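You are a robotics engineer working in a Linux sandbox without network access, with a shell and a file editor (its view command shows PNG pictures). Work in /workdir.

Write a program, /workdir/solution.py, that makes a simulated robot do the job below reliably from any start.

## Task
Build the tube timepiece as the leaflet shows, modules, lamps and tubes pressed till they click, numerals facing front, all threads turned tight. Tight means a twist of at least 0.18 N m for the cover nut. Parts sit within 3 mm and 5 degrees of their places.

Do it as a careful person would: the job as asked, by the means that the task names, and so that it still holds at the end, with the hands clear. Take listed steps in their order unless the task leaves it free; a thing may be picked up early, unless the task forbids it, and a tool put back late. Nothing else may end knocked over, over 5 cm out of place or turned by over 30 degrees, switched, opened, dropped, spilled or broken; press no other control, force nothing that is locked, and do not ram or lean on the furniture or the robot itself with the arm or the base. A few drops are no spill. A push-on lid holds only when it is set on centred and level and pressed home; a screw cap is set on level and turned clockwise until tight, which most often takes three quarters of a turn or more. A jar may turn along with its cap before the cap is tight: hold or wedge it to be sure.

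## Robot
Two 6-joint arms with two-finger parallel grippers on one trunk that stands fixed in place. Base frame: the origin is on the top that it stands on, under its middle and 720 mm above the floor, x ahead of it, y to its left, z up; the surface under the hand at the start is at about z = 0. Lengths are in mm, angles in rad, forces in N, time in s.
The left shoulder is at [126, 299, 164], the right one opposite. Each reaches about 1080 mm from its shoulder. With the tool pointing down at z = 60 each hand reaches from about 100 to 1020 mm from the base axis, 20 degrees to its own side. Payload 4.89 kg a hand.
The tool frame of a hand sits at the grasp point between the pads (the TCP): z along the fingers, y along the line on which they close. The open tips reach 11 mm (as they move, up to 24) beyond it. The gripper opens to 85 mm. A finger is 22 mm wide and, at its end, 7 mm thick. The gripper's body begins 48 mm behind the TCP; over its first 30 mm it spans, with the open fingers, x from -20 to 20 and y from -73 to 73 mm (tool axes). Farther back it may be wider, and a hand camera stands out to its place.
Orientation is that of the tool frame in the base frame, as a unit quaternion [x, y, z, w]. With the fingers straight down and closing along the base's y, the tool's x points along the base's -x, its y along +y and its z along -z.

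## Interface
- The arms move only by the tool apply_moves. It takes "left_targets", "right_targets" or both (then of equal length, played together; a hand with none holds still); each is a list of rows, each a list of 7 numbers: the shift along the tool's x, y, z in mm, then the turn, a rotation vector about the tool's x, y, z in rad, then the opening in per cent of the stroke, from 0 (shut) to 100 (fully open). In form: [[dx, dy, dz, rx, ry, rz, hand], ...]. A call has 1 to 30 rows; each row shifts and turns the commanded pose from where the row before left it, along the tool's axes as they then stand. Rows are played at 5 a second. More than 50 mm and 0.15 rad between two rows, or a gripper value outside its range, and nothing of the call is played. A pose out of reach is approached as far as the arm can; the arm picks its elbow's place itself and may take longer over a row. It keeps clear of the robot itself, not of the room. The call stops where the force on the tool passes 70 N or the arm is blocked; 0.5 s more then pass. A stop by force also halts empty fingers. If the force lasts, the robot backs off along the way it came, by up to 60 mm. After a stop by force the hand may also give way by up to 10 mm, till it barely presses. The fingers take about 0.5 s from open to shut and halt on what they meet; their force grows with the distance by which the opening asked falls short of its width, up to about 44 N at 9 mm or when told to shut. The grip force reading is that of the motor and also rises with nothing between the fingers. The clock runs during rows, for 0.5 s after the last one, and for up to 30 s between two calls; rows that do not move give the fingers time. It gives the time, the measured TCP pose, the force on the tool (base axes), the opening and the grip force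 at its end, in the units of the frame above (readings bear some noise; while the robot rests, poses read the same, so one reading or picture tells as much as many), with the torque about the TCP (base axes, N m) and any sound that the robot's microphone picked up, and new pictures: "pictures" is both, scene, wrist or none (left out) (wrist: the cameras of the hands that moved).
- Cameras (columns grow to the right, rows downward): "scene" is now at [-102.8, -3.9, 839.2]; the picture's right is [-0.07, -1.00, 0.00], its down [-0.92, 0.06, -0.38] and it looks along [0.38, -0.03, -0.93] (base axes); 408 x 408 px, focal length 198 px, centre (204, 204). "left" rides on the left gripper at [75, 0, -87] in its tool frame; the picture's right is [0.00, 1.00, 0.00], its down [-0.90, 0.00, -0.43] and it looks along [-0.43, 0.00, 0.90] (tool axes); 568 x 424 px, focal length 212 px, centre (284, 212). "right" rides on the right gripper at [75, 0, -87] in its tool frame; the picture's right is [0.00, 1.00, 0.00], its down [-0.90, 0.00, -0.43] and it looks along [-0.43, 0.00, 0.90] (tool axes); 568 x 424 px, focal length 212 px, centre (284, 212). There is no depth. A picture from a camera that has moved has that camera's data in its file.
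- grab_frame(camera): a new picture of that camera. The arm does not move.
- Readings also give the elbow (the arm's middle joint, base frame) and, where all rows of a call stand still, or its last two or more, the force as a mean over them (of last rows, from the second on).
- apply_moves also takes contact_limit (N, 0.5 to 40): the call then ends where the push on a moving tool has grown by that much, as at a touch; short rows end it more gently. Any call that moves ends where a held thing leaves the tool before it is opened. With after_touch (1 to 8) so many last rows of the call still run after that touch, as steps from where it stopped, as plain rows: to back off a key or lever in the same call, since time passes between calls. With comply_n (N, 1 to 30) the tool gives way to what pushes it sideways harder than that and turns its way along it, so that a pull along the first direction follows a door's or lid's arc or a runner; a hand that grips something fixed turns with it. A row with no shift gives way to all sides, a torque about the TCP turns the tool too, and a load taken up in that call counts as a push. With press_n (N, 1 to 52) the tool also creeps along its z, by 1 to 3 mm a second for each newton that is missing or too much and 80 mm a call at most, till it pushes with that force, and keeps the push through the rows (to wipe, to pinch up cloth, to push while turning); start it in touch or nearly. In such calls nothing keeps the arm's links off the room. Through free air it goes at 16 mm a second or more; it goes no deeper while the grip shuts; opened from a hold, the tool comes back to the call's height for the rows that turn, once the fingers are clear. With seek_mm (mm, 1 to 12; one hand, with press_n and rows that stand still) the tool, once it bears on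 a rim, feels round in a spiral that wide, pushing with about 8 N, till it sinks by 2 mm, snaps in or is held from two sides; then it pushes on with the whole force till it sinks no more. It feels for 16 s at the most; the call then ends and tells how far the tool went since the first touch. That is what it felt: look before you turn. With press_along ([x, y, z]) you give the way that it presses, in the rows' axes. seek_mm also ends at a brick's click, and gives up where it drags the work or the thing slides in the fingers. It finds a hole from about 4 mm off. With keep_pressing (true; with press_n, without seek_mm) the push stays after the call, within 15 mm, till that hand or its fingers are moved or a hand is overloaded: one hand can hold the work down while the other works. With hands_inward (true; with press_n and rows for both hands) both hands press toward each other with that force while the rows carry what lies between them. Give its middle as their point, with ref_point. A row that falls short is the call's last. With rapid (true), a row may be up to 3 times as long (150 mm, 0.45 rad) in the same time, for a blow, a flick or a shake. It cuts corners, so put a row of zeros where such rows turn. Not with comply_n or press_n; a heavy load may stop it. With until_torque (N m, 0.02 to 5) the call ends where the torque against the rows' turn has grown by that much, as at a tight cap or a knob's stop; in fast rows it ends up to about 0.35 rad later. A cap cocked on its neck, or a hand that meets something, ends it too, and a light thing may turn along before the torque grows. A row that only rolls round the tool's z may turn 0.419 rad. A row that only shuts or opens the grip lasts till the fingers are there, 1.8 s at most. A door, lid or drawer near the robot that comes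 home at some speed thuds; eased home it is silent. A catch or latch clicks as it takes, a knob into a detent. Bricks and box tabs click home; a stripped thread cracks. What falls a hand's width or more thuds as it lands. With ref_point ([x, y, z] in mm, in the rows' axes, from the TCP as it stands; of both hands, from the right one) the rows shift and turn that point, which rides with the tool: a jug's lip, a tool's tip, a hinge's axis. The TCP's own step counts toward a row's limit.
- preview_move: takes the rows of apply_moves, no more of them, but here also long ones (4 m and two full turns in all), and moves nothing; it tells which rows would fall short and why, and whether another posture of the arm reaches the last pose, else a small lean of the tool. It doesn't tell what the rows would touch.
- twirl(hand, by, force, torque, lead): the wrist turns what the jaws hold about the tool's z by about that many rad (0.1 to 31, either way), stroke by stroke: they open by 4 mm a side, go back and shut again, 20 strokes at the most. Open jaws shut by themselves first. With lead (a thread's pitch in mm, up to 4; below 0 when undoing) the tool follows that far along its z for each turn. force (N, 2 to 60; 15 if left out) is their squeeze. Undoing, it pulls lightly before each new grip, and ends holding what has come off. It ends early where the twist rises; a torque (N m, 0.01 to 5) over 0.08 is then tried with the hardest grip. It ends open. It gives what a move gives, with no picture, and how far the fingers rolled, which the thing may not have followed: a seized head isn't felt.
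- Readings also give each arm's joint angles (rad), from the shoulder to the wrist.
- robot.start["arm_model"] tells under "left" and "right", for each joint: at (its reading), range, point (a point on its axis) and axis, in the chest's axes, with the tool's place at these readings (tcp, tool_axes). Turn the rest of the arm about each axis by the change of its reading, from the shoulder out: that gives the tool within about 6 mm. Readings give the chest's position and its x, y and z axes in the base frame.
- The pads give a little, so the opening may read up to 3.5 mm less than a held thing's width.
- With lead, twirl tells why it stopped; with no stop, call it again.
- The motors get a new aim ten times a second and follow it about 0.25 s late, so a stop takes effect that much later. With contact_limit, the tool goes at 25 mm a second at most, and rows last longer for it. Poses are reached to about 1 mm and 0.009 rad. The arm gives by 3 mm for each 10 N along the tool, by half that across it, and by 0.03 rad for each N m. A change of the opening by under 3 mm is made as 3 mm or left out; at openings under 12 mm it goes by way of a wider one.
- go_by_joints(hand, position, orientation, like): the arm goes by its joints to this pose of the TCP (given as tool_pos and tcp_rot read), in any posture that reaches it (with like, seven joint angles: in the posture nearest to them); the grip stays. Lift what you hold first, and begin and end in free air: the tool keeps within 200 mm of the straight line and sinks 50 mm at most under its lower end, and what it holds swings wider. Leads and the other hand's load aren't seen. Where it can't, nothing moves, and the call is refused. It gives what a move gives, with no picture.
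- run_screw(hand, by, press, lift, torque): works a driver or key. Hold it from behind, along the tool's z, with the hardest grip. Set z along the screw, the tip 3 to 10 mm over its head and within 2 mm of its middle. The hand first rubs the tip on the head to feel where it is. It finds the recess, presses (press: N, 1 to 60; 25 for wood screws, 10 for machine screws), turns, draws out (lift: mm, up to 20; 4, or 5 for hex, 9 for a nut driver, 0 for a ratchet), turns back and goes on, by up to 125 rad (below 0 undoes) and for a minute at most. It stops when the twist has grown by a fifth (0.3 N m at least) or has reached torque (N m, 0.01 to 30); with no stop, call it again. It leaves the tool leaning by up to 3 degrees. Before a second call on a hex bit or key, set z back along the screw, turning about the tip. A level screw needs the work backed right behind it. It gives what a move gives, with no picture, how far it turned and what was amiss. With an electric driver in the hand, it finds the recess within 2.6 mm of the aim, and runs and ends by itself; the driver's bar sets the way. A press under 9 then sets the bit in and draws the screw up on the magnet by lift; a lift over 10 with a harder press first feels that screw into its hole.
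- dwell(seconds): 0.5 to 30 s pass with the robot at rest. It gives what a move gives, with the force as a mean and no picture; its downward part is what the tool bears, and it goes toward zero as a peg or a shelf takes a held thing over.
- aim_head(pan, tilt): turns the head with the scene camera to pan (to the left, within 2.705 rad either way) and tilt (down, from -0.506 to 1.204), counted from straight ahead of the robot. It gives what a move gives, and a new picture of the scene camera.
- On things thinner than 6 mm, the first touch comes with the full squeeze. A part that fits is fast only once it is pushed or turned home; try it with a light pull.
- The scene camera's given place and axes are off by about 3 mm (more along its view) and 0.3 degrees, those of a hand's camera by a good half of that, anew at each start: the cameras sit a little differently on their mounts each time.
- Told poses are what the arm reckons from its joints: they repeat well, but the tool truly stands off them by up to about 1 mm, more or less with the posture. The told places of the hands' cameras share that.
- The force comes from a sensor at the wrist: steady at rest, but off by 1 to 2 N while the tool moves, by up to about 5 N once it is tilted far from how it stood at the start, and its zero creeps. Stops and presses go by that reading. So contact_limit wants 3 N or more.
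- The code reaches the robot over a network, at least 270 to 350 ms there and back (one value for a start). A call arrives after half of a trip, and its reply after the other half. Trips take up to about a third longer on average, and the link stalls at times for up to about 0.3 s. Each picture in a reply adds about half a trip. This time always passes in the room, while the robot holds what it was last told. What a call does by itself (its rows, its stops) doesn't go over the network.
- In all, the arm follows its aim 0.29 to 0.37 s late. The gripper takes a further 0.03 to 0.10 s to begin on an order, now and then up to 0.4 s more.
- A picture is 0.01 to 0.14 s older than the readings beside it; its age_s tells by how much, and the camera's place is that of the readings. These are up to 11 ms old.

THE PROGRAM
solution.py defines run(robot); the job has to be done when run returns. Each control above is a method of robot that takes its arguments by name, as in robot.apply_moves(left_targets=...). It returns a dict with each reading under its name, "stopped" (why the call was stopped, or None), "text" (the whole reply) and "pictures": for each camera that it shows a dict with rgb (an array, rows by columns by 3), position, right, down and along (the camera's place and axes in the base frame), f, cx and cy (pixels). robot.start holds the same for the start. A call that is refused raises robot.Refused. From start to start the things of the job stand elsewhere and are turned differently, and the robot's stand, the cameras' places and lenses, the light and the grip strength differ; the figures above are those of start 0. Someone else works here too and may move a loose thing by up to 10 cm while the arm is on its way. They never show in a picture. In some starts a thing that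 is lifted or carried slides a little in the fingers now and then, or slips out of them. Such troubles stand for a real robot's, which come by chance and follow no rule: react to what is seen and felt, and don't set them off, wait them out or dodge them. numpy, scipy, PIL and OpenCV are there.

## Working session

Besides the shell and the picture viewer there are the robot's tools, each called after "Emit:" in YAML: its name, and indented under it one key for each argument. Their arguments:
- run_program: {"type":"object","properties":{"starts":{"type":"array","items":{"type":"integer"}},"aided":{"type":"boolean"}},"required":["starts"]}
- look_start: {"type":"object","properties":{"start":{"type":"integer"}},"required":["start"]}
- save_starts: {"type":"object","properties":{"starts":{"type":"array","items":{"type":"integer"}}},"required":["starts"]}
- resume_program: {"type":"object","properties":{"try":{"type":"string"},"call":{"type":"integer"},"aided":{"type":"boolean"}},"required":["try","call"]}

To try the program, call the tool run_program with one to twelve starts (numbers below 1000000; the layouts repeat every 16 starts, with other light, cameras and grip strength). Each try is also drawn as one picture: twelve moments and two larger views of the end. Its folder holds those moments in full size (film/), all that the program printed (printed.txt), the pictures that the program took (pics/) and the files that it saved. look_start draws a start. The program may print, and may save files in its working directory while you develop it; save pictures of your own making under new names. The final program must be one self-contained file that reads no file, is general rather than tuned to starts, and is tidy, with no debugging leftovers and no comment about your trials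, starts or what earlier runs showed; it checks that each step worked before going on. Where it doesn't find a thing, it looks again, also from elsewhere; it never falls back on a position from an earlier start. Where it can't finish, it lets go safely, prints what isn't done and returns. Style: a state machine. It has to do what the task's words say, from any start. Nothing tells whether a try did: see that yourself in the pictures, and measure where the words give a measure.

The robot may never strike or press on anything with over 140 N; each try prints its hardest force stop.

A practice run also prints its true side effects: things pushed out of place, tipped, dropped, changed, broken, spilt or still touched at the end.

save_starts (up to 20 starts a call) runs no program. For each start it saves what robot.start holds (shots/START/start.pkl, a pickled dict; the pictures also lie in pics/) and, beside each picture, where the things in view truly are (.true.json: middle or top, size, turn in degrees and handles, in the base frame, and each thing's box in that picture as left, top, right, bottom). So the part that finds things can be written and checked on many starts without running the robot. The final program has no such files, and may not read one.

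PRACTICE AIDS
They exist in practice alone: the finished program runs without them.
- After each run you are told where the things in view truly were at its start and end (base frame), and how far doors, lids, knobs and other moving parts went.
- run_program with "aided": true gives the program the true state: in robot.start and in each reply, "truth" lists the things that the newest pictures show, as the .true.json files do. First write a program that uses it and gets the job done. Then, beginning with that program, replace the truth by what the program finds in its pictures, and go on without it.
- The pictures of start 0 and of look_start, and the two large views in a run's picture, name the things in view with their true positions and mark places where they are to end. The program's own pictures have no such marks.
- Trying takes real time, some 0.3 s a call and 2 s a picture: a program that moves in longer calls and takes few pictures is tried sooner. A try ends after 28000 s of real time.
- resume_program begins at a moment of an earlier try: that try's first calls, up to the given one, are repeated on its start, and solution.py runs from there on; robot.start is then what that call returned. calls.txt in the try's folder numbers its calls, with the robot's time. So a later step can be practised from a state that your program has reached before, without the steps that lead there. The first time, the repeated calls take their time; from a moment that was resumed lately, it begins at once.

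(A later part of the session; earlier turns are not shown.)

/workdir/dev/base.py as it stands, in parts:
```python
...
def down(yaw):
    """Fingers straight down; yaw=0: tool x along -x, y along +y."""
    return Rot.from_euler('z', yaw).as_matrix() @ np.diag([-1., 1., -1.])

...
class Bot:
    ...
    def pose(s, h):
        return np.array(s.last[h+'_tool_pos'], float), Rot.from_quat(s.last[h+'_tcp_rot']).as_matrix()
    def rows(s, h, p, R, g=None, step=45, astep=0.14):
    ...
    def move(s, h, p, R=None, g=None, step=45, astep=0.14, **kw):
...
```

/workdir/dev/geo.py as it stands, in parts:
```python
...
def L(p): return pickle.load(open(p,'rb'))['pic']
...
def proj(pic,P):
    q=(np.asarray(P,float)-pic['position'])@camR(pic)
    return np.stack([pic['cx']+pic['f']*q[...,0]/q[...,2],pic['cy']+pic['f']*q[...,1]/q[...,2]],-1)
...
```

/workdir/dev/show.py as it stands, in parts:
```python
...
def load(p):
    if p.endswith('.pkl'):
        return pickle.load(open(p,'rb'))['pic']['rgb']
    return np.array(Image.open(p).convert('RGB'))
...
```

Emit:
run_program:
  starts: [0]

```text
start 0: the program ran to its end; ended at 15 s after 14 calls; force stops 0; side effects: none; picture: runs/007_start0/film.png
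truly, at the start (base frame, mm): clock plinth middle [188.0, 87.0, 26.0], turned -124.0 degrees; cover spacer middle [312.0, -278.0, 6.0], turned 169.0 degrees; clock cover middle [374.0, 40.0, 14.0], turned -92.0 degrees; controller module middle [405.0, -255.0, 16.0], turned -92.0 degrees; timekeeper module middle [408.0, -178.0, 16.0], turned -92.0 degrees; cover nut middle [310.0, -215.0, 8.0], turned 75.0 degrees; digit tube middle [307.0, 423.0, 39.0], turned -91.0 degrees; digit tube middle [359.0, 422.0, 39.0], turned -56.0 degrees; digit tube middle [306.0, 373.0, 39.0], turned -111.0 degrees; digit tube middle [358.0, 372.0, 39.0], turned -81.0 degrees; digit tube middle [305.0, 323.0, 39.0], turned -131.0 degrees; digit tube middle [357.0, 322.0, 39.0], turned -76.0 degrees; dot lamp middle [304.0, 273.0, 29.0], turned -91.0 degrees; dot lamp middle [356.0, 272.0, 29.0], turned -91.0 degrees; leaflet middle [539.0, -50.0, 133.0], turned -90.0 degrees; cover rest middle [374.0, 40.0, 6.0], turned -92.0 degrees
truly, at the end (base frame, mm): clock plinth middle [188.0, 87.0, 26.0], turned -124.0 degrees; clock cover middle [374.0, 40.0, 14.0], turned -92.0 degrees; controller module middle [405.0, -255.0, 16.0], turned -92.0 degrees; timekeeper module middle [408.0, -178.0, 16.0], turned -92.0 degrees; cover nut middle [242.0, -156.0, 8.0], turned -41.0 degrees; digit tube middle [307.0, 423.0, 39.0], turned -91.0 degrees; digit tube middle [359.0, 422.0, 39.0], turned -56.0 degrees; digit tube middle [306.0, 373.0, 39.0], turned -111.0 degrees; digit tube middle [358.0, 372.0, 39.0], turned -81.0 degrees; digit tube middle [305.0, 323.0, 39.0], turned -131.0 degrees; digit tube middle [357.0, 322.0, 39.0], turned -76.0 degrees; dot lamp middle [304.0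, 273.0, 29.0], turned -91.0 degrees; dot lamp middle [356.0, 272.0, 29.0], turned -91.0 degrees; tube holder middle [331.0, 348.0, 7.0], turned -91.0 degrees; leaflet middle [541.0, 395.0, 133.0], turned 90.0 degrees; leaflet middle [539.0, -50.0, 133.0], turned -90.0 degrees
se from here; it does with the tool turned by [0.0, 0.524, 0.0] rad about the base axes)", 'pictures': {}}
right [[200, 0, 150], [60, 0, 150]] -> {'stopped': None, 'text': "right hand would fall short: row 2 (row 2: the arm would meet the robot's body; short by 20.0 mm and 0.0 rad; no clear posture reaches the last pose from here; it does with the tool turned by [-0.192, 0.192, 0.0] rad about the base axes)", 'right hand would fall short': "row 2 (row 2: the arm would meet the robot's body; short by 20.0 mm and 0.0 rad; no clear posture reaches the last pose from here; it does with the tool turned by [-0.192, 0.192, 0.0] rad about the base axes)", 'pictures': {}}
right [[200, 0, 150], [170, 400, 150], [170, 400, 15]] -> {'stopped': None, 'text': 'right hand would fall short: row 2, 3 (row 2: the arm would meet the other arm; short by 208.0 mm and 0.0 rad; no clear posture reaches the last pose from here)', 'right hand would fall short': 'row 2, 3 (row 2: the arm would meet the other arm; short by 208.0 mm and 0.0 rad; no clear posture reaches the last pose from here)', 'pictures': {}}
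right [[200, 0, 150], [300, 400, 150], [300, 400, 15]] -> {'stopped': None, 'text': 'right hand would fall short: row 2, 3 (row 2: the arm would meet the other arm; short by 107.0 mm and 0.0 rad; no clear posture reaches the last pose from here; it does with the tool turned by [0.262, 0.0, 0.0] rad about the base axes)', 'right hand would fall short': 'row 2, 3 (row 2: the arm would meet the other arm; short by 107.0 mm and 0.0 rad; no clear posture reaches the last pose from here; it does with the tool turned by [0.262, 0.0, 0.0] rad about the base axes)', 'pictures': {}}
left [[200, 0, 150], [148, -372, 150], [148, -372, 15]] -> {'stopped': None, 'text': 'left hand would fall short: row 2, 3 (row 2: the arm would meet the other arm; short by 172.0 mm and 0.0 rad; no clear posture reaches the last pose from here)', 'left hand would fall short': 'row 2, 3 (row 2: the arm would meet the other arm; short by 172.0 mm and 0.0 rad; no clear posture reaches the last pose from here)', 'pictures': {}}
right at [299.7  -0.5 400.2] err [-0.3 -0.5  0.2] f [0.0, -0.5, -1.0] gap 85.1 J [0.771, -0.056, 0.0, 1.489, 1.431, 1.574, 0.771]
right at [250.8   0.  399.9] err [ 0.8  0.  -0.1] f [2.6, 2.3, -0.9] gap 85.1 J [0.559, 0.347, 0.0, 1.194, 0.379, 1.045, 0.204]
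right at [ 349.3 -100.1  400.1] err [-0.7 -0.1  0.1] f [2.7, 3.4, -0.3] gap 85.1 J [0.326, 0.471, 0.0, 1.107, 0.188, 1.251, 0.061]
```

```bash
cd /workdir; cat runs/007_start0/printed.txt | cut -c1-900
```

```text
right at [ 349.6 -299.3  299.9] err [-0.4  0.7 -0.1] f [1.2, 1.0, -0.7] gap 85.1 J [-0.051, -0.515, 0.0, 2.066, 1.553, 1.566, -0.051]
left at [349.2 349.6 299.9] err [-0.8 -0.4 -0.1] f [-0.1, -0.1, 0.2] gap 85.1 J [-0.227, -0.56, 0.0, 2.086, 1.527, 1.573, -0.227]
right [[300, -420, 150], [300, -420, 15]] -> {'stopped': None, 'text': "right hand would fall short: row 2 (row 2: the arm would meet the robot's body; short by 24.0 mm and 0.0 rad; no clear posture reaches the last pose from here; it does with the tool turned by [-0.192, 0.192, 0.0] rad about the base axes)", 'right hand would fall short': "row 2 (row 2: the arm would meet the robot's body; short by 24.0 mm and 0.0 rad; no clear posture reaches the last pose from here; it does with the tool turned by [-0.192, 0.192, 0.0] rad about the base axes)", 'pictures': {}}
right [[300, -420, 150], [260, -420, 150], [260, -420, 15]] -> {'stopped': None, 'text': "right hand would fall short: row 2, 3 (row 2: the arm would meet the robot's body; short by 4.0 mm and 0.0 rad; another posture of the arm reaches the last pose)", 'right hand would fall short': "row 2, 3 (row 2: the arm would meet the robot's body; short by 4.0 mm and 0.0 rad; another posture of the arm reaches the last pose)", 'pictures': {}}
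right [[300, -420, 250], [200, -420, 250], [200, -420, 15]] -> {'stopped': None, 'text': "right hand would fall short: row 2, 3 (row 2: the arm would meet the robot's body; short by 61.0 mm and 0.0 rad; no clear posture reaches the last pose from here; it does with the tool turned by [0.0, 0.524, 0.0] rad about the base axes)", 'right hand would fall short': "row 2, 3 (row 2: the arm would meet the robot's body; short by 61.0 mm and 0.0 rad; no clear posture reaches the last pose from here; it does with the tool turned by [0.0, 0.524, 0.0] rad about the base axes)", 'pictures': {}}
right [[200, 0, 150], [60, 0, 150]] -> {'stopped': None, 'text': "right hand would fall short: row 2 (row 2: the arm would meet the robot's body; short by 20.0 mm and 0.0 rad; no clear posture reaches the last pose from here; it does with the tool turned by [-0.192, 0.192, 0.0] rad about the base axes)", 'right hand would fall short': "row 2 (row 2: the arm would meet the robot's body; short by 20.0 mm and 0.0 rad; no clear posture reaches the last pose from here; it does with the tool turned by [-0.192, 0.192, 0.0] rad about the base axes)", 'pictures': {}}
right [[200, 0, 150], [170, 400, 150], [170, 400, 15]] -> {'stopped': None, 'text': 'right hand would fall short: row 2, 3 (row 2: the arm would meet the other arm; short by 208.0 mm and 0.0 rad; no clear posture reaches the last pose from here)', 'right hand would fall short': 'row 2, 3 (row 2: the arm would meet the other arm; short by 208.0 mm and 0.0 rad; no clear posture reaches the last pose from here)', 'pictures': {}}
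right [[200, 0, 150], [300, 400, 150], [300, 400, 15]] -> {'stopped': None, 'text': 'right hand would fall short: row 2, 3 (row 2: the arm would meet the other arm; short by 107.0 mm and 0.0 rad; no clear posture reaches the last pose from here; it does with the tool turned by [0.262, 0.0, 0.0] rad about the base axes)', 'right hand would fall short': 'row 2, 3 (row 2: the arm would meet the other arm; short by 107.0 mm and 0.0 rad; no clear posture reaches the last pose from here; it does with the tool turned by [0.262, 0.0, 0.0] rad about the base axes)', 'pictures': {}}
left [[200, 0, 150], [148, -372, 150], [148, -372, 15]] -> {'stopped': None, 'text': 'left hand would fall short: row 2, 3 (row 2: the arm would meet the other arm; short by 172.0 mm and 0.0 rad; no clear posture reaches the last pose from here)', 'left hand would fall short': 'row 2, 3 (row 2: the arm would meet the other arm; short by 172.0 mm and 0.0 rad; no clear posture reaches the last pose from here)', 'pictures': {}}
right at [299.7  -0.5 400.2] err [-0.3 -0.5  0.2] f [0.0, -0.5, -1.0] gap 85.1 J [0.771, -0.056, 0.0, 1.489, 1.431, 1.574, 0.771]
right at [250.8   0.  399.9] err [ 0.8  0.  -0.1] f [2.6, 2.3, -0.9] gap 85.1 J [0.559, 0.347, 0.0, 1.194, 0.379, 1.045, 0.204]
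right at [ 349.3 -100.1  400.1] err [-0.7 -0.1  0.1] f [2.7, 3.4, -0.3] gap 85.1 J [0.326, 0.471, 0.0, 1.107, 0.188, 1.251, 0.061]
```

```bash
cd /workdir; python3 dev/show.py a runs/007_start0/mast0.pkl runs/007_start0/mast1.pkl -s 1.3 -c 2 -g 0.7; python3 -c "
import sys; sys.path.insert(0,'dev')
from geo import *
for n in 0,1:
    p=L(f'runs/007_start0/mast{n}.pkl'); print({k:v for k,v in p.items() if k!='rgb'}); print(proj(p,[[0,0,0],[0,0,100],[0,0,200],[0,0,400],[-100,0,400]])*1.3)
"
```

```text
{'position': array([ 3.076e+02, -5.000e-01,  5.003e+02]), 'right': array([-4.0e-04,  1.0e+00,  8.2e-03]), 'down': array([ 0.7141,  0.0061, -0.7001]), 'along': array([-0.7001,  0.0056, -0.714 ]), 'f': 212.1, 'cx': 284.0, 'cy': 212.0, 'age_s': 0.038}
[[367.51872319 338.49562807]
 [367.7322244  308.94080741]
 [368.01666746 269.56555581]
 [369.01019609 132.03209386]
 [369.07966014 105.03553296]]
{'position': array([423.8, -98.8, 489.1]), 'right': array([-0.0063,  1.    , -0.0051]), 'down': array([ 5.777e-01, -5.000e-04, -8.163e-01]), 'along': array([-0.8162, -0.0081, -0.5777]), 'f': 212.1, 'cx': 284.0, 'cy': 212.0, 'age_s': 0.054}
[[414.8707632  343.40434539]
 [419.25381174 310.78495281]
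 [424.62568341 270.80657032]
 [440.06431027 155.90968379]
 [428.3328623  143.02924799]]
```

View /workdir/view/a.png

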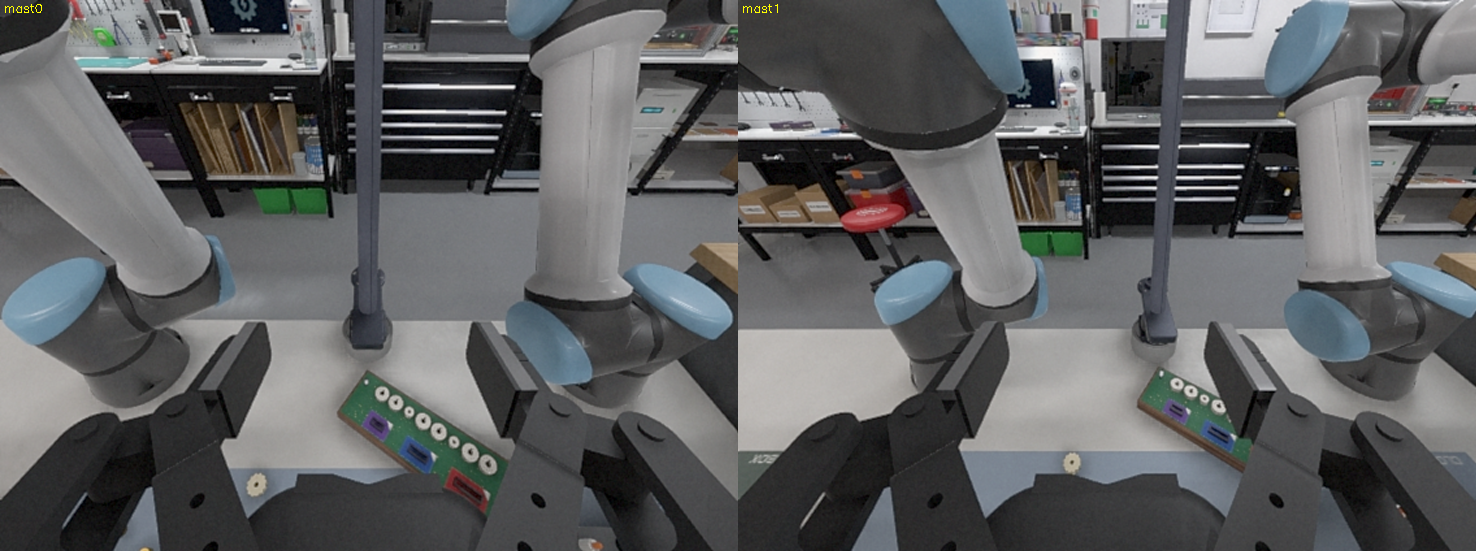

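```bash
cd /workdir; cat > dev/kin0.py <<'EOF'
import numpy as np
SIDE={'right':1.,'left':-1.}
BASE=np.array([60.,-420.,164.])
Z=np.array([0,0,1.])
def mir(h): return np.diag([1,SIDE[h],1.])
def chain(h,q):
    q0,q1,_,q3,q4,q5,q6=q
    hd=np.array([np.cos(q0),np.sin(q0),0]); n=np.array([-hd[1],hd[0],0])
    d=lambda a:np.sin(a)*hd+np.cos(a)*Z
    S=BASE+138*n; E=S+425*d(q1)-131*n; W1=E+392*d(q1+q3); W2=W1+127*n
    te=q1+q3-q4+np.pi/2; e=d(te); W3=W2+100*e
    tz=d(te+np.pi/2)*np.sin(q5)+n*np.cos(q5)
    tx=-e*np.cos(q6)+np.cross(tz,-e)*np.sin(q6)
    M=mir(h)
    R=M@np.column_stack([tx,np.cross(tz,tx),tz])@M
    return dict(B=M@BASE,S=M@S,E=M@E,W1=M@W1,W2=M@W2,W3=M@W3,n=M@n,e=M@e,u=M@d(q1),f=M@d(q1+q3),R=R,p=M@(W3+242*tz))
def ik(h,p,R,flip=False):
    M=mir(h); p=M@p; R=M@R@M
    tz=R[:,2]; w=p-242*tz-BASE; r=np.hypot(w[0],w[1])
    if r<135: return None
    q0=np.arctan2(w[1],w[0])-np.arcsin(134/r)
    hd=np.array([np.cos(q0),np.sin(q0),0]); n=np.array([-hd[1],hd[0],0])
    q5=np.arccos(np.clip(tz@n,-1,1))*(-1 if flip else 1)
    a=(tz-n*np.cos(q5))/np.sin(q5)
    te=np.arctan2(a@hd,a[2])-np.pi/2
    e=np.sin(te)*hd+np.cos(te)*Z
    w1=w-100*e; x,z=w1@hd,w1[2]
    c=(x*x+z*z-425**2-392**2)/(2*425*392)
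    if abs(c)>1: return None
    q3=np.arccos(c); q1=np.arctan2(x,z)-np.arctan2(392*np.sin(q3),425+392*c)
    q4=(q1+q3+np.pi/2-te+1.3)%(2*np.pi)-1.3
    q6=np.arctan2(R[:,0]@np.cross(tz,-e),R[:,0]@-e)
    return np.array([q0,q1,0,q3,q4,q5,q6])
EOF
cat > dev/e5.py <<'EOF'
import json,re
def run(robot):
    b = Bot(robot); rng=np.random.default_rng(0); out=[]
    def prev(h,pts,tag):
        p0,R0=b.pose(h); rows=[]; P=[(p0.tolist(),R0.tolist())]
        for p,R in pts:
            p=np.array(p,float); P.append((p.tolist(),R.tolist()))
            rows.append([*map(float,R0.T@(p-p0)),*map(float,Rot.from_matrix(R0.T@R).as_rotvec()),100]); p0,R0=p,R
        r=robot.preview_move(**{h+'_targets':rows})
        out.append(dict(h=h,P=P,text=r['text'],tag=tag,ql=b.last['left_joint angles'],qr=b.last['right_joint angles']))
        json.dump(out,open('prev.json','w'))
    def joints(h,q):
        c=chain(h,q)
        b.last=robot.go_by_joints(hand=h,position=c['p'].tolist(),orientation=Rot.from_matrix(c['R']).as_quat().tolist(),like=list(q))
        print(h,q,b.last[h+'_joint angles'],b.last['stopped'],b.last['time_s'],np.round(b.pose(h)[0]-c['p'],1))
    Ry=lambda a: Rot.from_euler('y',a).as_matrix()
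    b.move('right',[350,-300,300],down(0))
    b.move('left',[350,350,350],down(0))
    for flip in (0,1):
        if flip:
            q=ik('right',np.array([350,-300,350.]),down(np.pi),True); print(q)
            try: joints('right',q)
            except robot.Refused as e: print('refused',e)
        for k in range(30):
            z=rng.choice([10,10,30,60,100,150]); yaw=rng.uniform(-2,2)+np.pi*flip; tilt=rng.choice([0,0,.2,.4,.6])
            R=Ry(tilt)@down(yaw)
            prev('right',[([450,-420,200],R),([450,-420,z],R),([100,-420,z],R)],'own%d'%flip)
    q=ik('right',np.array([350,-300,350.]),down(0)); joints('right',q)
    for k in range(20):
        z=rng.choice([10,40,80,150]); R=down(rng.uniform(-1.8,3)); y=rng.uniform(-80,80)
        prev('right',[([300,y,200],R),([300,y,z],R),([-50,y,z],R)],'mast')
    for q0 in (0.0,-1.0,-2.0,-2.8,1.0):
        for qq in np.linspace(b.last['left_joint angles'][0],q0,4)[1:]:
            joints('left',[qq,-0.3,0,1.3,1.0,1.571,0])
        for k in range(14):
            z=rng.choice([10,40,80,150]); R=down(rng.uniform(-1.2,3)); y=rng.uniform(150,480)
            prev('right',[([300,0,200],R),([300,y,200],R),([300,y,z],R),([-50,y,z],R)],'far')
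EOF
cat dev/base.py dev/kin0.py dev/e5.py  > solution.py; python3 - <<'EOF'
import sys; sys.path.insert(0,'dev')
from kin0 import *
import pickle
st=pickle.load(open('shots/3/start.pkl','rb'))
for h in SIDE:
    q=st['arm_model'][h]['at']; c=chain(h,q); print(q,c['p'],st[h+'_tool_pos'],c['R'].round(3)); print(ik(h,c['p'],c['R']), ik(h,c['p'],c['R'],True))
EOF
```

```text
[0.6168, 0.2618, 0.0, 1.36432, 1.627, 1.57097, 0.6168] [473.26971934  37.26283367 310.93068745] [473.3, 37.4, 310.8] [[-1.    -0.     0.001]
 [ 0.     1.     0.   ]
 [-0.001  0.    -1.   ]]
[0.6168  0.2618  0.      1.36432 1.627   1.57097 0.6168 ] [ 0.6168      0.88053204  0.          0.38342174  4.40642643 -1.57097
 -2.52479265]
[-1.69332, -0.62727, 0.00017, 2.23524, 1.60867, 1.57237, -1.69437] [162.9858216  676.96349808 251.59560064] [163.1, 676.9, 251.6] [[-1.     0.001 -0.002]
 [ 0.001  1.     0.001]
 [ 0.002  0.001 -1.   ]]
[-1.69332 -0.62727  0.       2.23524  1.60867  1.57237 -1.69437] [-1.69332    -0.09043076  0.          1.90232698  4.95418888 -1.57237
  1.44722265]
```

Emit:
run_program:
  starts: [0]

```text
start 0: the program ran to its end; ended at 94 s after 169 calls; force stops 4, the hardest at 77 N; side effects: none; picture: runs/008_start0/film.png
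truly, at the start (base frame, mm): clock plinth middle [188.0, 87.0, 26.0], turned -124.0 degrees; cover spacer middle [312.0, -278.0, 6.0], turned 169.0 degrees; clock cover middle [374.0, 40.0, 14.0], turned -92.0 degrees; controller module middle [405.0, -255.0, 16.0], turned -92.0 degrees; timekeeper module middle [408.0, -178.0, 16.0], turned -92.0 degrees; cover nut middle [310.0, -215.0, 8.0], turned 75.0 degrees; digit tube middle [307.0, 423.0, 39.0], turned -91.0 degrees; digit tube middle [359.0, 422.0, 39.0], turned -56.0 degrees; digit tube middle [306.0, 373.0, 39.0], turned -111.0 degrees; digit tube middle [358.0, 372.0, 39.0], turned -81.0 degrees; digit tube middle [305.0, 323.0, 39.0], turned -131.0 degrees; digit tube middle [357.0, 322.0, 39.0], turned -76.0 degrees; dot lamp middle [304.0, 273.0, 29.0], turned -91.0 degrees; dot lamp middle [356.0, 272.0, 29.0], turned -91.0 degrees; leaflet middle [539.0, -50.0, 133.0], turned -90.0 degrees; cover rest middle [374.0, 40.0, 6.0], turned -92.0 degrees
truly, at the end (base frame, mm): clock plinth middle [188.0, 87.0, 26.0], turned -124.0 degrees; cover spacer middle [312.0, -278.0, 6.0], turned 169.0 degrees; cover spacer middle [289.0, -324.0, 6.0], turned -17.0 degrees; clock cover middle [374.0, 40.0, 14.0], turned -92.0 degrees; supply module middle [257.0, -478.0, 10.0], turned 91.0 degrees; controller module middle [405.0, -255.0, 16.0], turned -92.0 degrees; timekeeper module middle [408.0, -178.0, 16.0], turned -92.0 degrees; cover nut middle [242.0, -156.0, 8.0], turned -41.0 degrees; cover nut middle [310.0, -215.0, 8.0], turned 75.0 degrees; digit tube middle [307.0, 423.0, 39.0], turned -91.0 degrees; digit tube middle [359.0, 422.0, 39.0], turned -56.0 degrees; digit tube middle [306.0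, 373.0, 39.0], turned -111.0 degrees; digit tube middle [358.0, 372.0, 39.0], turned -81.0 degrees; digit tube middle [305.0, 323.0, 39.0], turned -131.0 degrees; digit tube middle [357.0, 322.0, 39.0], turned -76.0 degrees; dot lamp middle [304.0, 273.0, 29.0], turned -91.0 degrees
 -0.3]
left [np.float64(-0.07666666666666666), -0.3, 0, 1.3, 1.0, 1.571, 0] [-0.079, -0.3, 0.0, 1.3, 1.002, 1.571, -0.002] None 47.5 [-0.1  0.3 -0.3]
left [np.float64(0.0), -0.3, 0, 1.3, 1.0, 1.571, 0] [0.0, -0.3, 0.0, 1.302, 1.002, 1.573, -0.002] None 48.8 [ 0.   0.2 -0.2]
left [np.float64(-0.3333333333333333), -0.3, 0, 1.3, 1.0, 1.571, 0] [-0.333, -0.3, 0.0, 1.3, 1.002, 1.571, 0.0] None 55.3 [ 0.4  0.1 -0. ]
left [np.float64(-0.6666666666666666), -0.3, 0, 1.3, 1.0, 1.571, 0] [-0.67, -0.302, 0.0, 1.302, 1.0, 1.566, -0.007] None 56.9 [-0.1  0.   0.1]
left [np.float64(-1.0), -0.3, 0, 1.3, 1.0, 1.571, 0] [-1.002, -0.297, 0.0, 1.297, 0.997, 1.571, -0.005] None 58.5 [ 0.1  0.6 -0.1]
left [np.float64(-1.3346666666666667), -0.3, 0, 1.3, 1.0, 1.571, 0] [-1.333, -0.3, 0.0, 1.3, 1.0, 1.571, 0.002] None 65.0 [-0.1  0.2 -0.2]
left [np.float64(-1.6673333333333333), -0.3, 0, 1.3, 1.0, 1.571, 0] [-1.672, -0.3, 0.0, 1.3, 0.997, 1.564, -0.003] None 66.6 [-0.1  0.  -0.3]
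left [np.float64(-2.0), -0.3, 0, 1.3, 1.0, 1.571, 0] [-1.801, -0.3, 0.0, 1.299, 0.977, 1.525, -0.023] stopped (left hand): the force on the tool passed its limit at 70 N (the readings are from after the stop); the commanded pose is now the measured one 68.0 [77.3 -8.6 -0.8]
left [np.float64(-2.134), -0.3, 0, 1.3, 1.0, 1.571, 0] [-1.82, -0.304, 0.0, 1.3, 0.969, 1.503, -0.028] stopped (left hand): the force on the tool passed its limit at 77 N (the readings are from after the stop); the commanded pose is now the measured one 74.2 [121.8  -5.6  -1.6]
left [np.float64(-2.4669999999999996), -0.3, 0, 1.3, 1.0, 1.571, 0] [-1.84, -0.307, 0.0, 1.304, 0.958, 1.48, -0.03] stopped (left hand): the force on the tool passed its limit at 72 N (the readings are from after the stop); the commanded pose is now the measured one 75.6 [226.7  28.   -2.2]
left [np.float64(-2.8), -0.3, 0, 1.3, 1.0, 1.571, 0] [-1.864, -0.311, 0.0, 1.307, 0.946, 1.452, -0.04] stopped (left hand): the force on the tool passed its limit at 76 N (the readings are from after the stop); the commanded pose is now the measured one 77.0 [314.5  94.1  -3.6]
left [np.float64(-0.9093333333333334), -0.3, 0, 1.3, 1.0, 1.571, 0] [-0.904, -0.3, 0.0, 1.299, 1.002, 1.578, 0.003] None 84.4 [0.1 0.2 0.5]
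left [np.float64(0.045333333333333226), -0.3, 0, 1.3, 1.0, 1.571, 0] [0.045, -0.3, 0.0, 1.299, 0.998, 1.571, 0.002] None 86.7 [0.  0.3 0.2]
left [np.float64(1.0), -0.3, 0, 1.3, 1.0, 1.571, 0] [1.005, -0.3, 0.0, 1.302, 1.002, 1.578, 0.005] None 88.9 [-0.3  0.3 -0.5]
```

```bash
cd /workdir; head -8 runs/008_start0/printed.txt | cut -c1-250; cat > dev/prevfit.py <<'EOF'
import sys; sys.path.insert(0,'dev')
from kin0 import *
import json,re
def segd(a,b,c,d):
    t=np.linspace(0,1,60)[:,None]; P=a+(b-a)*t
    u=d-c; s=np.clip((P-c)@u/max(u@u,1e-9),0,1)[:,None]
    return np.linalg.norm(P-c-s*u,axis=1).min()
def caps(h,q):
    c=chain(h,q); n=c['n']; R=c['R']; tz=R[:,2]; p=c['p']
    return dict(base=(c['B']-Z*164,c['B']-Z*100,75),sh=(c['B']-Z*100,c['B']+Z*20,60),u0=(c['S']-100*n,c['S']+20*n,60),u1=(c['S'],c['S']+400*c['u'],50),
      f0=(c['E']+20*n,c['E']+140*n,55),f1=(c['E']+10*c['f'],c['E']+390*c['f'],38),w1=(c['W1']-20*n,c['W1']+120*n,40),w2=(c['W2']-20*c['e'],c['W3'],40),w3=(c['W3']-20*tz,c['W3']+60*tz,40),
      g=(c['W3']+100*tz,p-85*tz,40),fing=(p+R@[0,-50,-50],p+R@[0,50,-50],23),fl=(p+R@[0,-50,-50],p+R@[0,-46,0],11),fr=(p+R@[0,50,-50],p+R@[0,46,0],11),cam=(p+R@[80,-10,-100],p+R@[80,10,-100],20))
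D=json.load(open('runs/008_start0/prev.json'))
for d in D:
    m=re.search(r'\(row (\d+): (.*?); short by ([\d.]+) mm and ([\d.]+)',d['text'])
    if not m: print(d['tag'],d['text'][:100]); continue
    k=int(m[1]); a=np.array(d['P'][k-1][0]); b=np.array(d['P'][k][0]); R=np.array(d['P'][k][1])
    p=b+(a-b)/np.linalg.norm(a-b)*float(m[3])
    q=ik('right',p,R,d['tag']=='own1')
    if q is None: print(d['tag'],p,m[2],'noik'); continue
    A=caps('right',q); B=caps('left',d['ql']); res=[]
    names=list(A)
    for i,x in enumerate(names):
        for y in names[:i]:
            if (y in('base','sh','u0') and x in names[5:]) or (y=='u1' and x in names[6:]) or (y in ('f0','f1') and x in names[8:]):
                res.append((segd(*A[x][:2],*A[y][:2])-A[x][2]-A[y][2],x+'-'+y))
        for y in B: res.append((segd(*A[x][:2],*B[y][:2])-A[x][2]-B[y][2],x+'-L'+y))
        res.append((segd(*A[x][:2],Z*0,Z*40)-A[x][2]-45,x+'-foot'))
        res.append((segd(*A[x][:2],np.array([-60,0,100.]),np.array([-130,0,800.]))-A[x][2]-20,x+'-mast'))
    res.sort()
    print(d['tag'],k,p.round().astype(int),m[2][-16:],m[4],q[[0,1,3,4,6]].round(2),[(int(v),n) for v,n in res[:2]])
EOF
python3 dev/prevfit.py | cut -c1-140
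```

```text
right at [ 349.6 -299.3  299.9] err [-0.4  0.7 -0.1] f [1.2, 1.0, -0.7] gap 85.1 J [-0.051, -0.515, 0.0, 2.066, 1.553, 1.566, -0.051]
left at [349.8 349.9 350.2] err [-0.2 -0.1  0.2] f [0.0, 0.1, 0.1] gap 85.1 J [-0.227, -0.545, 0.0, 1.95, 1.407, 1.573, -0.227]
[-0.04878758 -0.01926039  0.          1.58220249  4.70453475 -1.57079633
 -0.04878758]
right [-0.04878758 -0.01926039  0.          1.58220249  4.70453475 -1.57079633
 -0.04878758] [-0.054, -0.019, 0.0, 1.581, 4.702, -1.567, -0.051] None 20.3 [ 0.1 -0.3  0.3]
right [-0.04878758 -0.50139341  0.          1.93061603  1.42922263  1.57079633
 -0.04878758] [-0.051, -0.501, 0.0, 1.929, 1.426, 1.569, -0.049] None 37.2 [-0.1 -0.3  0.2]
own0 3 [ 191 -420  150] the robot's body 0.0 [-0.64 -0.79  2.51  1.39  0.32] [(23, 'fl-u0'), (30, 'fl-sh')]
own0 3 [ 322 -420   10] the robot's body 0.0 [-0.54 -0.22  2.77  2.56  1.4 ] [(31, 'w2-u1'), (37, 'w2-u0')]
own0 3 [ 211 -420   10] the robot's body 0.0 [-0.48 -0.12  2.67  2.   -2.06] [(27, 'fr-base'), (41, 'fing-base')]
own0 3 [ 215 -420   60] the robot's body 0.0 [-0.57 -0.52  2.68  1.81 -1.45] [(25, 'fing-u0'), (37, 'fr-u0')]
own0 3 [ 223 -420   60] the robot's body 0.0 [-0.69 -0.77  2.75  1.83 -2.42] [(28, 'fing-u0'), (32, 'fr-base')]
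own0 3 [ 204 -420   10] the robot's body 0.0 [-0.5  -0.14  2.68  2.    1.57] [(24, 'fl-base'), (38, 'fing-base')]
own0 3 [ 209 -420   30] the robot's body 0.0 [-0.49 -0.21  2.64  1.89  1.45] [(27, 'fl-base'), (42, 'fl-sh')]
own0 3 [ 211 -420  100] the robot's body 0.0 [-0.58 -0.63  2.6   1.63  0.76] [(22, 'cam-u0'), (30, 'fing-u0')]
own0 3 [ 169 -420   10] the robot's body 0.0 [-0.58 -0.28  2.77  1.98 -0.66] [(8, 'cam-u0'), (19, 'cam-sh')]
own0 3 [ 322 -420   10] the robot's body 0.0 [-0.54 -0.22  2.77  2.56 -0.23] [(31, 'w2-u1'), (37, 'w2-u0')]
own0 3 [ 308 -420   30] the robot's body 0.0 [-0.57 -0.38  2.77  2.39  0.93] [(32, 'w2-u1'), (39, 'w2-u0')]
own0 3 [ 212 -420   10] the robot's body 0.0 [-0.58 -0.34  2.78  2.09 -1.13] [(34, 'w2-u1'), (39, 'w1-sh')]
own0 3 [ 223 -420   10] the robot's body 0.0 [-0.55 -0.29  2.75  2.11 -0.05] [(22, 'cam-u0'), (36, 'cam-u1')]
own0 3 [ 211 -420   30] the robot's body 0.0 [-0.48 -0.2   2.64  1.89 -2.33] [(30, 'fr-base'), (45, 'fr-sh')]
own0 3 [ 203 -420   30] the robot's body 0.0 [-0.6  -0.48  2.76  1.94 -1.16] [(34, 'fing-u0'), (37, 'cam-u0')]
own0 3 [ 196 -420  150] the robot's body 0.0 [-0.62 -0.76  2.5   1.41 -0.14] [(32, 'fr-u0'), (35, 'fing-u0')]
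own0 3 [ 270 -420  150] the robot's body 0.0 [-0.69 -0.88  2.56  1.68 -1.58] [(22, 'f0-mast'), (34, 'fing-u0')]
own0 3 [ 216 -420  150] the robot's body 0.0 [-0.72 -0.91  2.54  1.47  0.05] [(13, 'f0-mast'), (28, 'cam-u0')]
own0 3 [ 248 -420   30] the robot's body 0.0 [-0.6  -0.5   2.77  2.11 -2.15] [(35, 'w2-u1'), (38, 'w1-sh')]
own0 3 [ 193 -420   10] the robot's body 0.0 [-0.52 -0.18  2.71  2.    0.13] [(19, 'cam-u0'), (33, 'fl-base')]
own0 3 [ 247 -420  100] the robot's body 0.0 [-0.61 -0.7   2.62  1.76  0.12] [(22, 'cam-u0'), (32, 'cam-u1')]
own0 3 [ 247 -420  100] the robot's body 0.0 [-0.61 -0.7   2.62  1.76  0.05] [(22, 'cam-u0'), (32, 'cam-u1')]
own0 3 [ 260 -420  100] the robot's body 0.0 [-0.73 -0.91  2.69  1.79 -2.3 ] [(11, 'f0-mast'), (28, 'fing-u0')]
own0 3 [ 322 -420   10] the robot's body 0.0 [-0.54 -0.22  2.77  2.56 -1.03] [(31, 'w2-u1'), (37, 'w2-u0')]
own0 3 [ 322 -420   10] the robot's body 0.0 [-0.54 -0.22  2.77  2.56 -1.87] [(31, 'w2-u1'), (37, 'w2-u0')]
own0 3 [ 223 -420   30] the robot's body 0.0 [-0.55 -0.38  2.72  1.99  0.53] [(23, 'cam-u0'), (33, 'cam-u1')]
own0 3 [ 192 -420  100] the robot's body 0.0 [-0.52 -0.48  2.56  1.54  1.32] [(15, 'fl-u0'), (16, 'fing-u0')]
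own0 3 [ 262 -420  100] the robot's body 0.0 [-0.73 -0.89  2.69  1.8   0.67] [(11, 'cam-u0'), (15, 'f0-mast')]
own0 3 [ 234 -420  150] the robot's body 0.0 [-0.65 -0.82  2.52  1.54 -1.82] [(24, 'fr-u0'), (25, 'fing-u0')]
own0 3 [ 265 -420  100] the robot's body 0.0 [-0.71 -0.87  2.69  1.82  1.08] [(21, 'f0-mast'), (28, 'fing-u0')]
own1 1 [ 375 -330  313] at the shoulder) 0.908 [-0.12  0.14  1.57  4.65  1.09] [(48, 'w3-f1'), (77, 'g-f1')]
own1 1 [ 366 -319  326] at the shoulder) 0.279 [-0.11  0.    1.62  4.77 -0.43] [(49, 'w3-f1'), (86, 'g-f1')]
own1 1 [ 366 -319  326] at the shoulder) 0.593 [-0.11  0.    1.62  4.77 -0.8 ] [(49, 'w3-f1'), (86, 'g-f1')]
own1 1 [ 366 -319  326] at the shoulder) 1.466 [-0.11  0.    1.62  4.77 -1.88] [(49, 'w3-f1'), (86, 'g-f1')]
own1 1 [ 366 -319  326] at the shoulder) 1.326 [-0.11  0.    1.62  4.77  1.47] [(49, 'w3-f1'), (86, 'g-f1')]
own1 2 [ 450 -420  186] at the shoulder) 0.0 [-0.28  0.5   1.51  4.76 -1.97] [(48, 'w3-f1'), (78, 'g-f1')]
own1 1 [ 378 -333  309] at the shoulder) 1.326 [-0.13  0.15  1.57  4.66 -1.95] [(48, 'w3-f1'), (78, 'g-f1')]
own1 1 [ 376 -331  312] at the shoulder) 0.262 [-0.13  0.14  1.57  4.66  0.18] [(48, 'w3-f1'), (78, 'g-f1')]
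own1 2 [ 450 -420  186] at the shoulder) 0.0 [-0.28  0.5   1.51  4.76 -2.24] [(48, 'w3-f1'), (78, 'g-f1')]
own1 2 [ 450 -420  108] at the shoulder) 0.0 [-0.26  0.71  1.5   4.77 -0.05] [(48, 'w3-f1'), (75, 'g-f1')]
own1 2 [ 450 -420  186] at the shoulder) 0.0 [-0.28  0.5   1.51  4.76 -0.25] [(48, 'w3-f1'), (78, 'g-f1')]
own1 1 [ 378 -334  308] at the shoulder) 0.82 [-0.13  0.15  1.58  4.67 -1.27] [(48, 'w3-f1'), (78, 'g-f1')]
own1 1 [ 378 -334  308] at the shoulder) 0.681 [-0.13  0.15  1.57  4.66 -1.07] [(48, 'w3-f1'), (78, 'g-f1')]
own1 2 [ 450 -420  186] at the shoulder) 0.0 [-0.28  0.5   1.51  4.76 -1.99] [(48, 'w3-f1'), (78, 'g-f1')]
own1 1 [ 366 -319  327] at the shoulder) 0.785 [-0.11  0.    1.62  4.76 -1.03] [(49, 'w3-f1'), (86, 'g-f1')]
own1 3 [ 396 -420  150] at the shoulder) 0.0 [-0.29  0.55  1.66  4.77 -2.11] [(48, 'w3-f1'), (74, 'g-f1')]
own1 1 [ 366 -319  326] at the shoulder) 1.222 [-0.11  0.    1.62  4.77 -1.57] [(49, 'w3-f1'), (86, 'g-f1')]
own1 2 [ 450 -420  106] at the shoulder) 0.0 [-0.26  0.71  1.5   4.77 -2.04] [(48, 'w3-f1'), (75, 'g-f1')]
own1 1 [ 366 -319  326] at the shoulder) 1.588 [-0.11  0.    1.62  4.77 -2.  ] [(49, 'w3-f1'), (86, 'g-f1')]
own1 2 [ 450 -420  106] at the shoulder) 0.0 [-0.26  0.71  1.5   4.77 -1.5 ] [(48, 'w3-f1'), (75, 'g-f1')]
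own1 1 [ 375 -330  313] at the shoulder) 0.82 [-0.12  0.14  1.57  4.65  0.95] [(48, 'w3-f1'), (77, 'g-f1')]
own1 3 [ 396 -420  150] at the shoulder) 0.0 [-0.29  0.55  1.66  4.77 -1.93] [(48, 'w3-f1'), (74, 'g-f1')]
own1 1 [ 366 -319  326] at the shoulder) 0.122 [-0.11  0.    1.62  4.77 -0.27] [(49, 'w3-f1'), (86, 'g-f1')]
own1 1 [ 377 -333  310] at the shoulder) 1.239 [-0.13  0.14  1.57  4.66 -1.85] [(48, 'w3-f1'), (78, 'g-f1')]
own1 1 [ 366 -319  327] at the shoulder) 0.785 [-0.11  0.    1.62  4.76 -1.04] [(49, 'w3-f1'), (86, 'g-f1')]
own1 2 [ 450 -420  186] at the shoulder) 0.0 [-0.28  0.5   1.51  4.76  1.63] [(48, 'w3-f1'), (78, 'g-f1')]
own1 2 [ 450 -420  186] at the shoulder) 0.0 [-0.28  0.5   1.51  4.76  1.68] [(48, 'w3-f1'), (78, 'g-f1')]
own1 2 [ 450 -420  186] at the shoulder) 0.0 [-0.28  0.5   1.51  4.76 -0.31] [(48, 'w3-f1'), (78, 'g-f1')]
own1 3 [ 396 -420  150] at the shoulder) 0.0 [-0.29  0.55  1.66  4.77  1.5 ] [(48, 'w3-f1'), (74, 'g-f1')]
own1 2 [ 450 -420  106] at the shoulder) 0.0 [-0.26  0.71  1.5   4.77  1.52] [(48, 'w3-f1'), (75, 'g-f1')]
mast 3 [23 75 80] the robot's body 0.0 [1.37 0.2  2.1  2.29 1.11] [(5, 'fl-foot'), (6, 'cam-mast')]
mast 3 [102 -39  40] the robot's body 0.0 [1.1  0.04 2.43 2.47 0.21] [(10, 'fr-foot'), (12, 'fing-foot')]
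mast 3 [ 53 -44  40] the robot's body 0.0 [ 1.23  0.02  2.45  2.47 -1.24] [(17, 'fing-foot'), (24, 'g-foot')]
mast 3 [ 95 -34  10] the robot's body 0.0 [1.13 0.14 2.45 2.59 2.33] [(5, 'fing-foot'), (15, 'fl-foot')]
mast 3 [ 53  50 150] the robot's body 0.0 [1.3  0.03 2.07 2.1  0.44] [(28, 'cam-mast'), (62, 'w2-mast')]
mast 3 [ 81 -34  80] the robot's body 0.0 [ 1.16 -0.06  2.38  2.32  0.27] [(4, 'fr-foot'), (31, 'fing-foot')]
mast 3 [106  20  40] the robot's body 0.0 [ 1.16  0.17  2.28  2.45 -0.97] [(10, 'fr-foot'), (13, 'fing-foot')]
mast 3 [ 65 -21  40] the robot's body 0.0 [ 1.22  0.07  2.39  2.47 -1.59] [(16, 'fing-foot'), (24, 'g-foot')]
mast 3 [84 56 10] the robot's body 0.0 [1.24 0.3  2.21 2.51 0.18] [(14, 'cam-foot'), (24, 'fing-foot')]
mast 3 [ 66 -15  80] the robot's body 0.0 [ 1.22 -0.01  2.33  2.32  2.32] [(3, 'fl-foot'), (31, 'fing-foot')]
mast 3 [113  52  10] the robot's body 0.0 [1.17 0.3  2.22 2.52 2.77] [(16, 'fing-foot'), (27, 'fl-foot')]
mast 3 [ 12  53 150] the robot's body 0.0 [1.39 0.04 2.06 2.1  1.19] [(-10, 'cam-mast'), (29, 'w2-mast')]
mast 3 [ 66 -67  10] the robot's body 0.0 [1.16 0.06 2.54 2.6  1.21] [(5, 'fing-foot'), (14, 'fr-foot')]
mast 3 [123 -36  10] the robot's body 0.0 [ 1.06  0.14  2.45  2.59 -0.28] [(12, 'fing-foot'), (23, 'fr-foot')]
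mast 3 [ -2 -60 150] the robot's body 0.0 [ 1.37 -0.25  2.31  2.06 -1.36] [(32, 'g-mast'), (40, 'w3-mast')]
mast 3 [-12 -70  80] the robot's body 0.0 [ 1.39 -0.14  2.45  2.31 -0.96] [(3, 'fl-foot'), (28, 'g-mast')]
mast 3 [96 -2 40] the robot's body 0.0 [1.16 0.12 2.34 2.46 0.9 ] [(36, 'fing-foot'), (37, 'cam-foot')]
mast 3 [78 44 40] the robot's body 0.0 [ 1.24  0.21  2.22  2.43 -1.65] [(10, 'fr-foot'), (14, 'fing-foot')]
mast 3 [100  58  10] the robot's body 0.0 [1.2  0.31 2.2  2.51 1.71] [(11, 'fing-foot'), (22, 'fl-foot')]
mast 3 [86  2 40] the robot's body 0.0 [ 1.19  0.12  2.33  2.46 -1.24] [(9, 'fr-foot'), (13, 'fing-foot')]
far 4 [199 254  80] et the other arm 0.0 [ 1.17  0.59  1.51  2.09 -1.81] [(39, 'g-Lu0'), (51, 'g-Lu1')]
far [300.         427.43238003 200.        ] joint 3 at its end (1 is at the shoulder) noik
far [300.         429.27649849 200.        ] joint 3 at its end (1 is at the shoulder) noik
far 4 [182 397 150] et the other arm 0.0 [ 1.26  0.87  0.81  1.69 -1.43] [(23, 'fing-Lu0'), (30, 'fr-Lu0')]
far 4 [211 197  80] et the other arm 0.0 [1.12 0.48 1.69 2.16 1.28] [(6, 'cam-Lu0'), (27, 'cam-Lu1')]
far 4 [218 386 150] et the other arm 0.0 [ 1.21  0.86  0.84  1.7  -0.4 ] [(30, 'fing-Lu0'), (32, 'fing-Lsh')]
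far [300.         428.38440285 200.        ] joint 3 at its end (1 is at the shoulder) noik
far 4 [214 341  10] the robot's body 0.0 [1.2  0.86 1.22 2.08 0.04] [(25, 'fing-Lbase'), (37, 'fr-Lbase')]
far 4 [200 323  80] et the other arm 0.0 [1.21 0.73 1.25 1.98 0.2 ] [(10, 'cam-Lu0'), (20, 'fing-Lu0')]
far [300.         427.04108873 200.        ] joint 3 at its end (1 is at the shoulder) noik
far 4 [215 405  10] the robot's body 0.0 [1.22 1.02 0.91 1.93 2.4 ] [(16, 'fing-Lbase'), (28, 'fl-Lbase')]
far 4 [187 345  80] et the other arm 0.0 [ 1.23  0.78  1.17  1.95 -1.68] [(27, 'g-Lu0'), (37, 'fing-Lu0')]
far 4 [211 372 150] et the other arm 0.0 [1.22 0.81 0.92 1.74 1.63] [(22, 'cam-Lsh'), (33, 'cam-Lu0')]
far 4 [226 341  40] et the other arm 0.0 [1.18 0.83 1.19 2.02 1.56] [(11, 'cam-Lu0'), (23, 'cam-Lsh')]
far 4 [172 174 150] et the other arm 0.0 [ 1.16  0.33  1.7   2.03 -1.68] [(21, 'w3-Lu1'), (25, 'w2-Lu1')]
far 2 [300 243 200] et the other arm 0.0 [1.03 0.52 1.29 1.81 0.13] [(30, 'fr-Lu0'), (37, 'fing-Lu1')]
far 4 [ 12 171  40] the robot's body 0.0 [1.42 0.46 1.85 2.31 0.99] [(29, 'w2-mast'), (48, 'w1-mast')]
far 4 [-43 179  10] the robot's body 0.0 [ 1.52  0.53  1.82  2.36 -0.33] [(4, 'w2-mast'), (25, 'w1-mast')]
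far 3 [300 306 163] et the other arm 0.0 [ 1.08  0.69  1.1   1.79 -1.39] [(29, 'fing-Lu0'), (30, 'fr-Lu0')]
far 3 [300 403 181] et the other arm 0.0 [ 1.13  0.99  0.51  1.5  -1.5 ] [(19, 'fr-Lu0'), (24, 'w2-Lu1')]
far 4 [-27 174 150] the robot's body 0.0 [1.49 0.32 1.71 2.03 2.16] [(15, 'w2-mast'), (35, 'w1-mast')]
far 2 [300 314 200] et the other arm 0.0 [1.08 0.69 1.   1.7  1.98] [(22, 'fl-Lu0'), (33, 'cam-Lu1')]
far 4 [188 204  80] et the other arm 0.0 [1.16 0.48 1.68 2.16 0.27] [(12, 'w3-Lu1'), (16, 'w2-Lu1')]
far 4 [273 255  80] et the other arm 0.0 [ 1.07  0.63  1.44  2.06 -0.56] [(11, 'fing-Lu0'), (13, 'g-Lu0')]
far 2 [300 242 200] et the other arm 0.0 [1.03 0.52 1.29 1.81 0.3 ] [(31, 'fr-Lu0'), (40, 'fing-Lu1')]
far every row is in reach
far 2 [300 291 200] et the other arm 0.0 [1.07 0.63 1.1  1.74 1.44] [(-2, 'cam-Lu1'), (50, 'w2-Lu1')]
far 2 [300 241 200] et the other arm 0.0 [1.03 0.52 1.29 1.81 0.18] [(31, 'fr-Lu0'), (38, 'fing-Lu1')]
far 2 [300 249 200] et the other arm 0.0 [ 1.04  0.53  1.26  1.8  -1.81] [(45, 'w3-Lu1'), (50, 'w2-Lu1')]
far 2 [300 249 200] et the other arm 0.0 [1.04 0.53 1.26 1.8  0.22] [(45, 'w3-Lu1'), (50, 'w2-Lu1')]
far 2 [300 250 200] et the other arm 0.0 [ 1.04  0.53  1.26  1.8  -0.51] [(45, 'w3-Lu1'), (50, 'w2-Lu1')]
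far 2 [300 250 200] et the other arm 0.0 [1.04 0.53 1.26 1.8  1.96] [(32, 'cam-Lu1'), (45, 'w3-Lu1')]
far 2 [300 249 200] et the other arm 0.0 [1.04 0.53 1.26 1.8  0.87] [(45, 'w3-Lu1'), (51, 'w2-Lu1')]
far 2 [300 249 200] et the other arm 0.0 [ 1.04  0.53  1.26  1.8  -1.04] [(45, 'w3-Lu1'), (50, 'w2-Lu1')]
far every row is in reach
far 2 [300 249 200] et the other arm 0.0 [ 1.04  0.53  1.26  1.8  -0.74] [(45, 'w3-Lu1'), (50, 'w2-Lu1')]
far 2 [300 250 200] et the other arm 0.0 [1.04 0.54 1.26 1.8  0.88] [(45, 'w3-Lu1'), (50, 'w2-Lu1')]
far 2 [300 250 200] et the other arm 0.0 [1.04 0.53 1.26 1.8  1.29] [(45, 'w3-Lu1'), (50, 'w2-Lu1')]
far every row is in reach
far 4 [ 36 150  40] the robot's body 0.0 [1.38 0.41 1.92 2.33 0.87] [(36, 'w2-mast'), (53, 'w1-mast')]
far every row is in reach
far 2 [300 250 200] et the other arm 0.0 [ 1.04  0.54  1.26  1.8  -0.72] [(44, 'w3-Lu1'), (50, 'w2-Lu1')]
far 2 [300 255 200] et the other arm 0.0 [ 1.04  0.55  1.24  1.79 -1.3 ] [(42, 'w3-Lu1'), (48, 'w2-Lu1')]
far 2 [300 254 200] et the other arm 0.0 [ 1.04  0.55  1.24  1.79 -1.87] [(43, 'w3-Lu1'), (48, 'w2-Lu1')]
far 2 [300 256 200] et the other arm 0.0 [ 1.04  0.55  1.24  1.79 -0.92] [(42, 'w3-Lu1'), (48, 'w2-Lu1')]
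far 2 [300 255 200] et the other arm 0.0 [1.04 0.55 1.24 1.79 0.24] [(42, 'w3-Lu1'), (48, 'w2-Lu1')]
far 2 [300 255 200] et the other arm 0.0 [1.04 0.55 1.24 1.79 1.01] [(42, 'w3-Lu1'), (48, 'w2-Lu1')]
far every row is in reach
far 2 [300 255 200] et the other arm 0.0 [1.04 0.55 1.24 1.79 1.93] [(33, 'cam-Lu1'), (42, 'w3-Lu1')]
far 2 [300 255 200] et the other arm 0.0 [1.04 0.55 1.24 1.79 0.44] [(42, 'w3-Lu1'), (48, 'w2-Lu1')]
far 2 [300 255 200] et the other arm 0.0 [1.04 0.55 1.24 1.79 1.73] [(36, 'cam-Lu1'), (42, 'w3-Lu1')]
far 2 [300 255 200] et the other arm 0.0 [ 1.04  0.55  1.24  1.79 -0.63] [(42, 'w3-Lu1'), (48, 'w2-Lu1')]
far 4 [ 14 163  80] the robot's body 0.0 [1.42 0.38 1.84 2.22 0.17] [(29, 'w2-mast'), (48, 'w1-mast')]
far 2 [300 255 200] et the other arm 0.0 [ 1.04  0.55  1.24  1.79 -0.75] [(42, 'w3-Lu1'), (48, 'w2-Lu1')]
far 2 [300 255 200] et the other arm 0.0 [1.04 0.55 1.24 1.79 0.01] [(42, 'w3-Lu1'), (48, 'w2-Lu1')]
far 2 [300 255 200] et the other arm 0.0 [ 1.04  0.55  1.24  1.79 -1.95] [(42, 'w3-Lu1'), (48, 'w2-Lu1')]
far 4 [177 399 150] et the other arm 0.0 [1.27 0.88 0.81 1.68 0.82] [(10, 'cam-Lsh'), (16, 'fing-Lsh')]
far 4 [206 344  10] the robot's body 0.0 [1.21 0.86 1.21 2.07 0.56] [(23, 'fing-Lbase'), (35, 'fr-Lbase')]
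far 4 [ -1 242 150] et the other arm 0.0 [ 1.46  0.46  1.5   1.97 -0.39] [(31, 'fing-Lu0'), (37, 'g-Lu0')]
far [300.         425.77349953 200.        ] joint 3 at its end (1 is at the shoulder) noik
far [300.         425.61184253 200.        ] joint 3 at its end (1 is at the shoulder) noik
far 4 [203 380  80] et the other arm 0.0 [1.23 0.88 0.99 1.87 2.07] [(3, 'cam-Lsh'), (39, 'cam-Lu0')]
far 4 [223 373  10] et the other arm 0.0 [1.2  0.94 1.07 2.   1.66] [(5, 'cam-Lbase'), (9, 'cam-Lsh')]
far 4 [124 259  40] the robot's body 0.0 [1.28 0.63 1.56 2.19 0.96] [(28, 'fing-Lbase'), (39, 'fr-Lbase')]
far 4 [200 319  80] et the other arm 0.0 [1.2  0.73 1.26 1.99 1.57] [(13, 'cam-Lsh'), (30, 'cam-Lu0')]
far 4 [ -6 204 150] et the other arm 0.0 [1.46 0.38 1.63 2.01 2.56] [(22, 'cam-Lu1'), (29, 'cam-Lu0')]
far 4 [166 334  80] et the other arm 0.0 [ 1.25  0.75  1.23  1.97 -0.86] [(36, 'g-Lsh'), (43, 'fr-Lbase')]
far 4 [172 334 150] et the other arm 0.0 [1.25 0.69 1.13 1.83 1.51] [(13, 'cam-Lsh'), (35, 'cam-Lu0')]
far 4 [214 387  40] the robot's body 0.0 [ 1.22  0.93  0.99  1.92 -0.58] [(19, 'fing-Lbase'), (29, 'fr-Lbase')]
far 4 [216 352  10] the robot's body 0.0 [ 1.2   0.88  1.17  2.05 -0.31] [(26, 'fing-Lbase'), (38, 'fr-Lbase')]
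```

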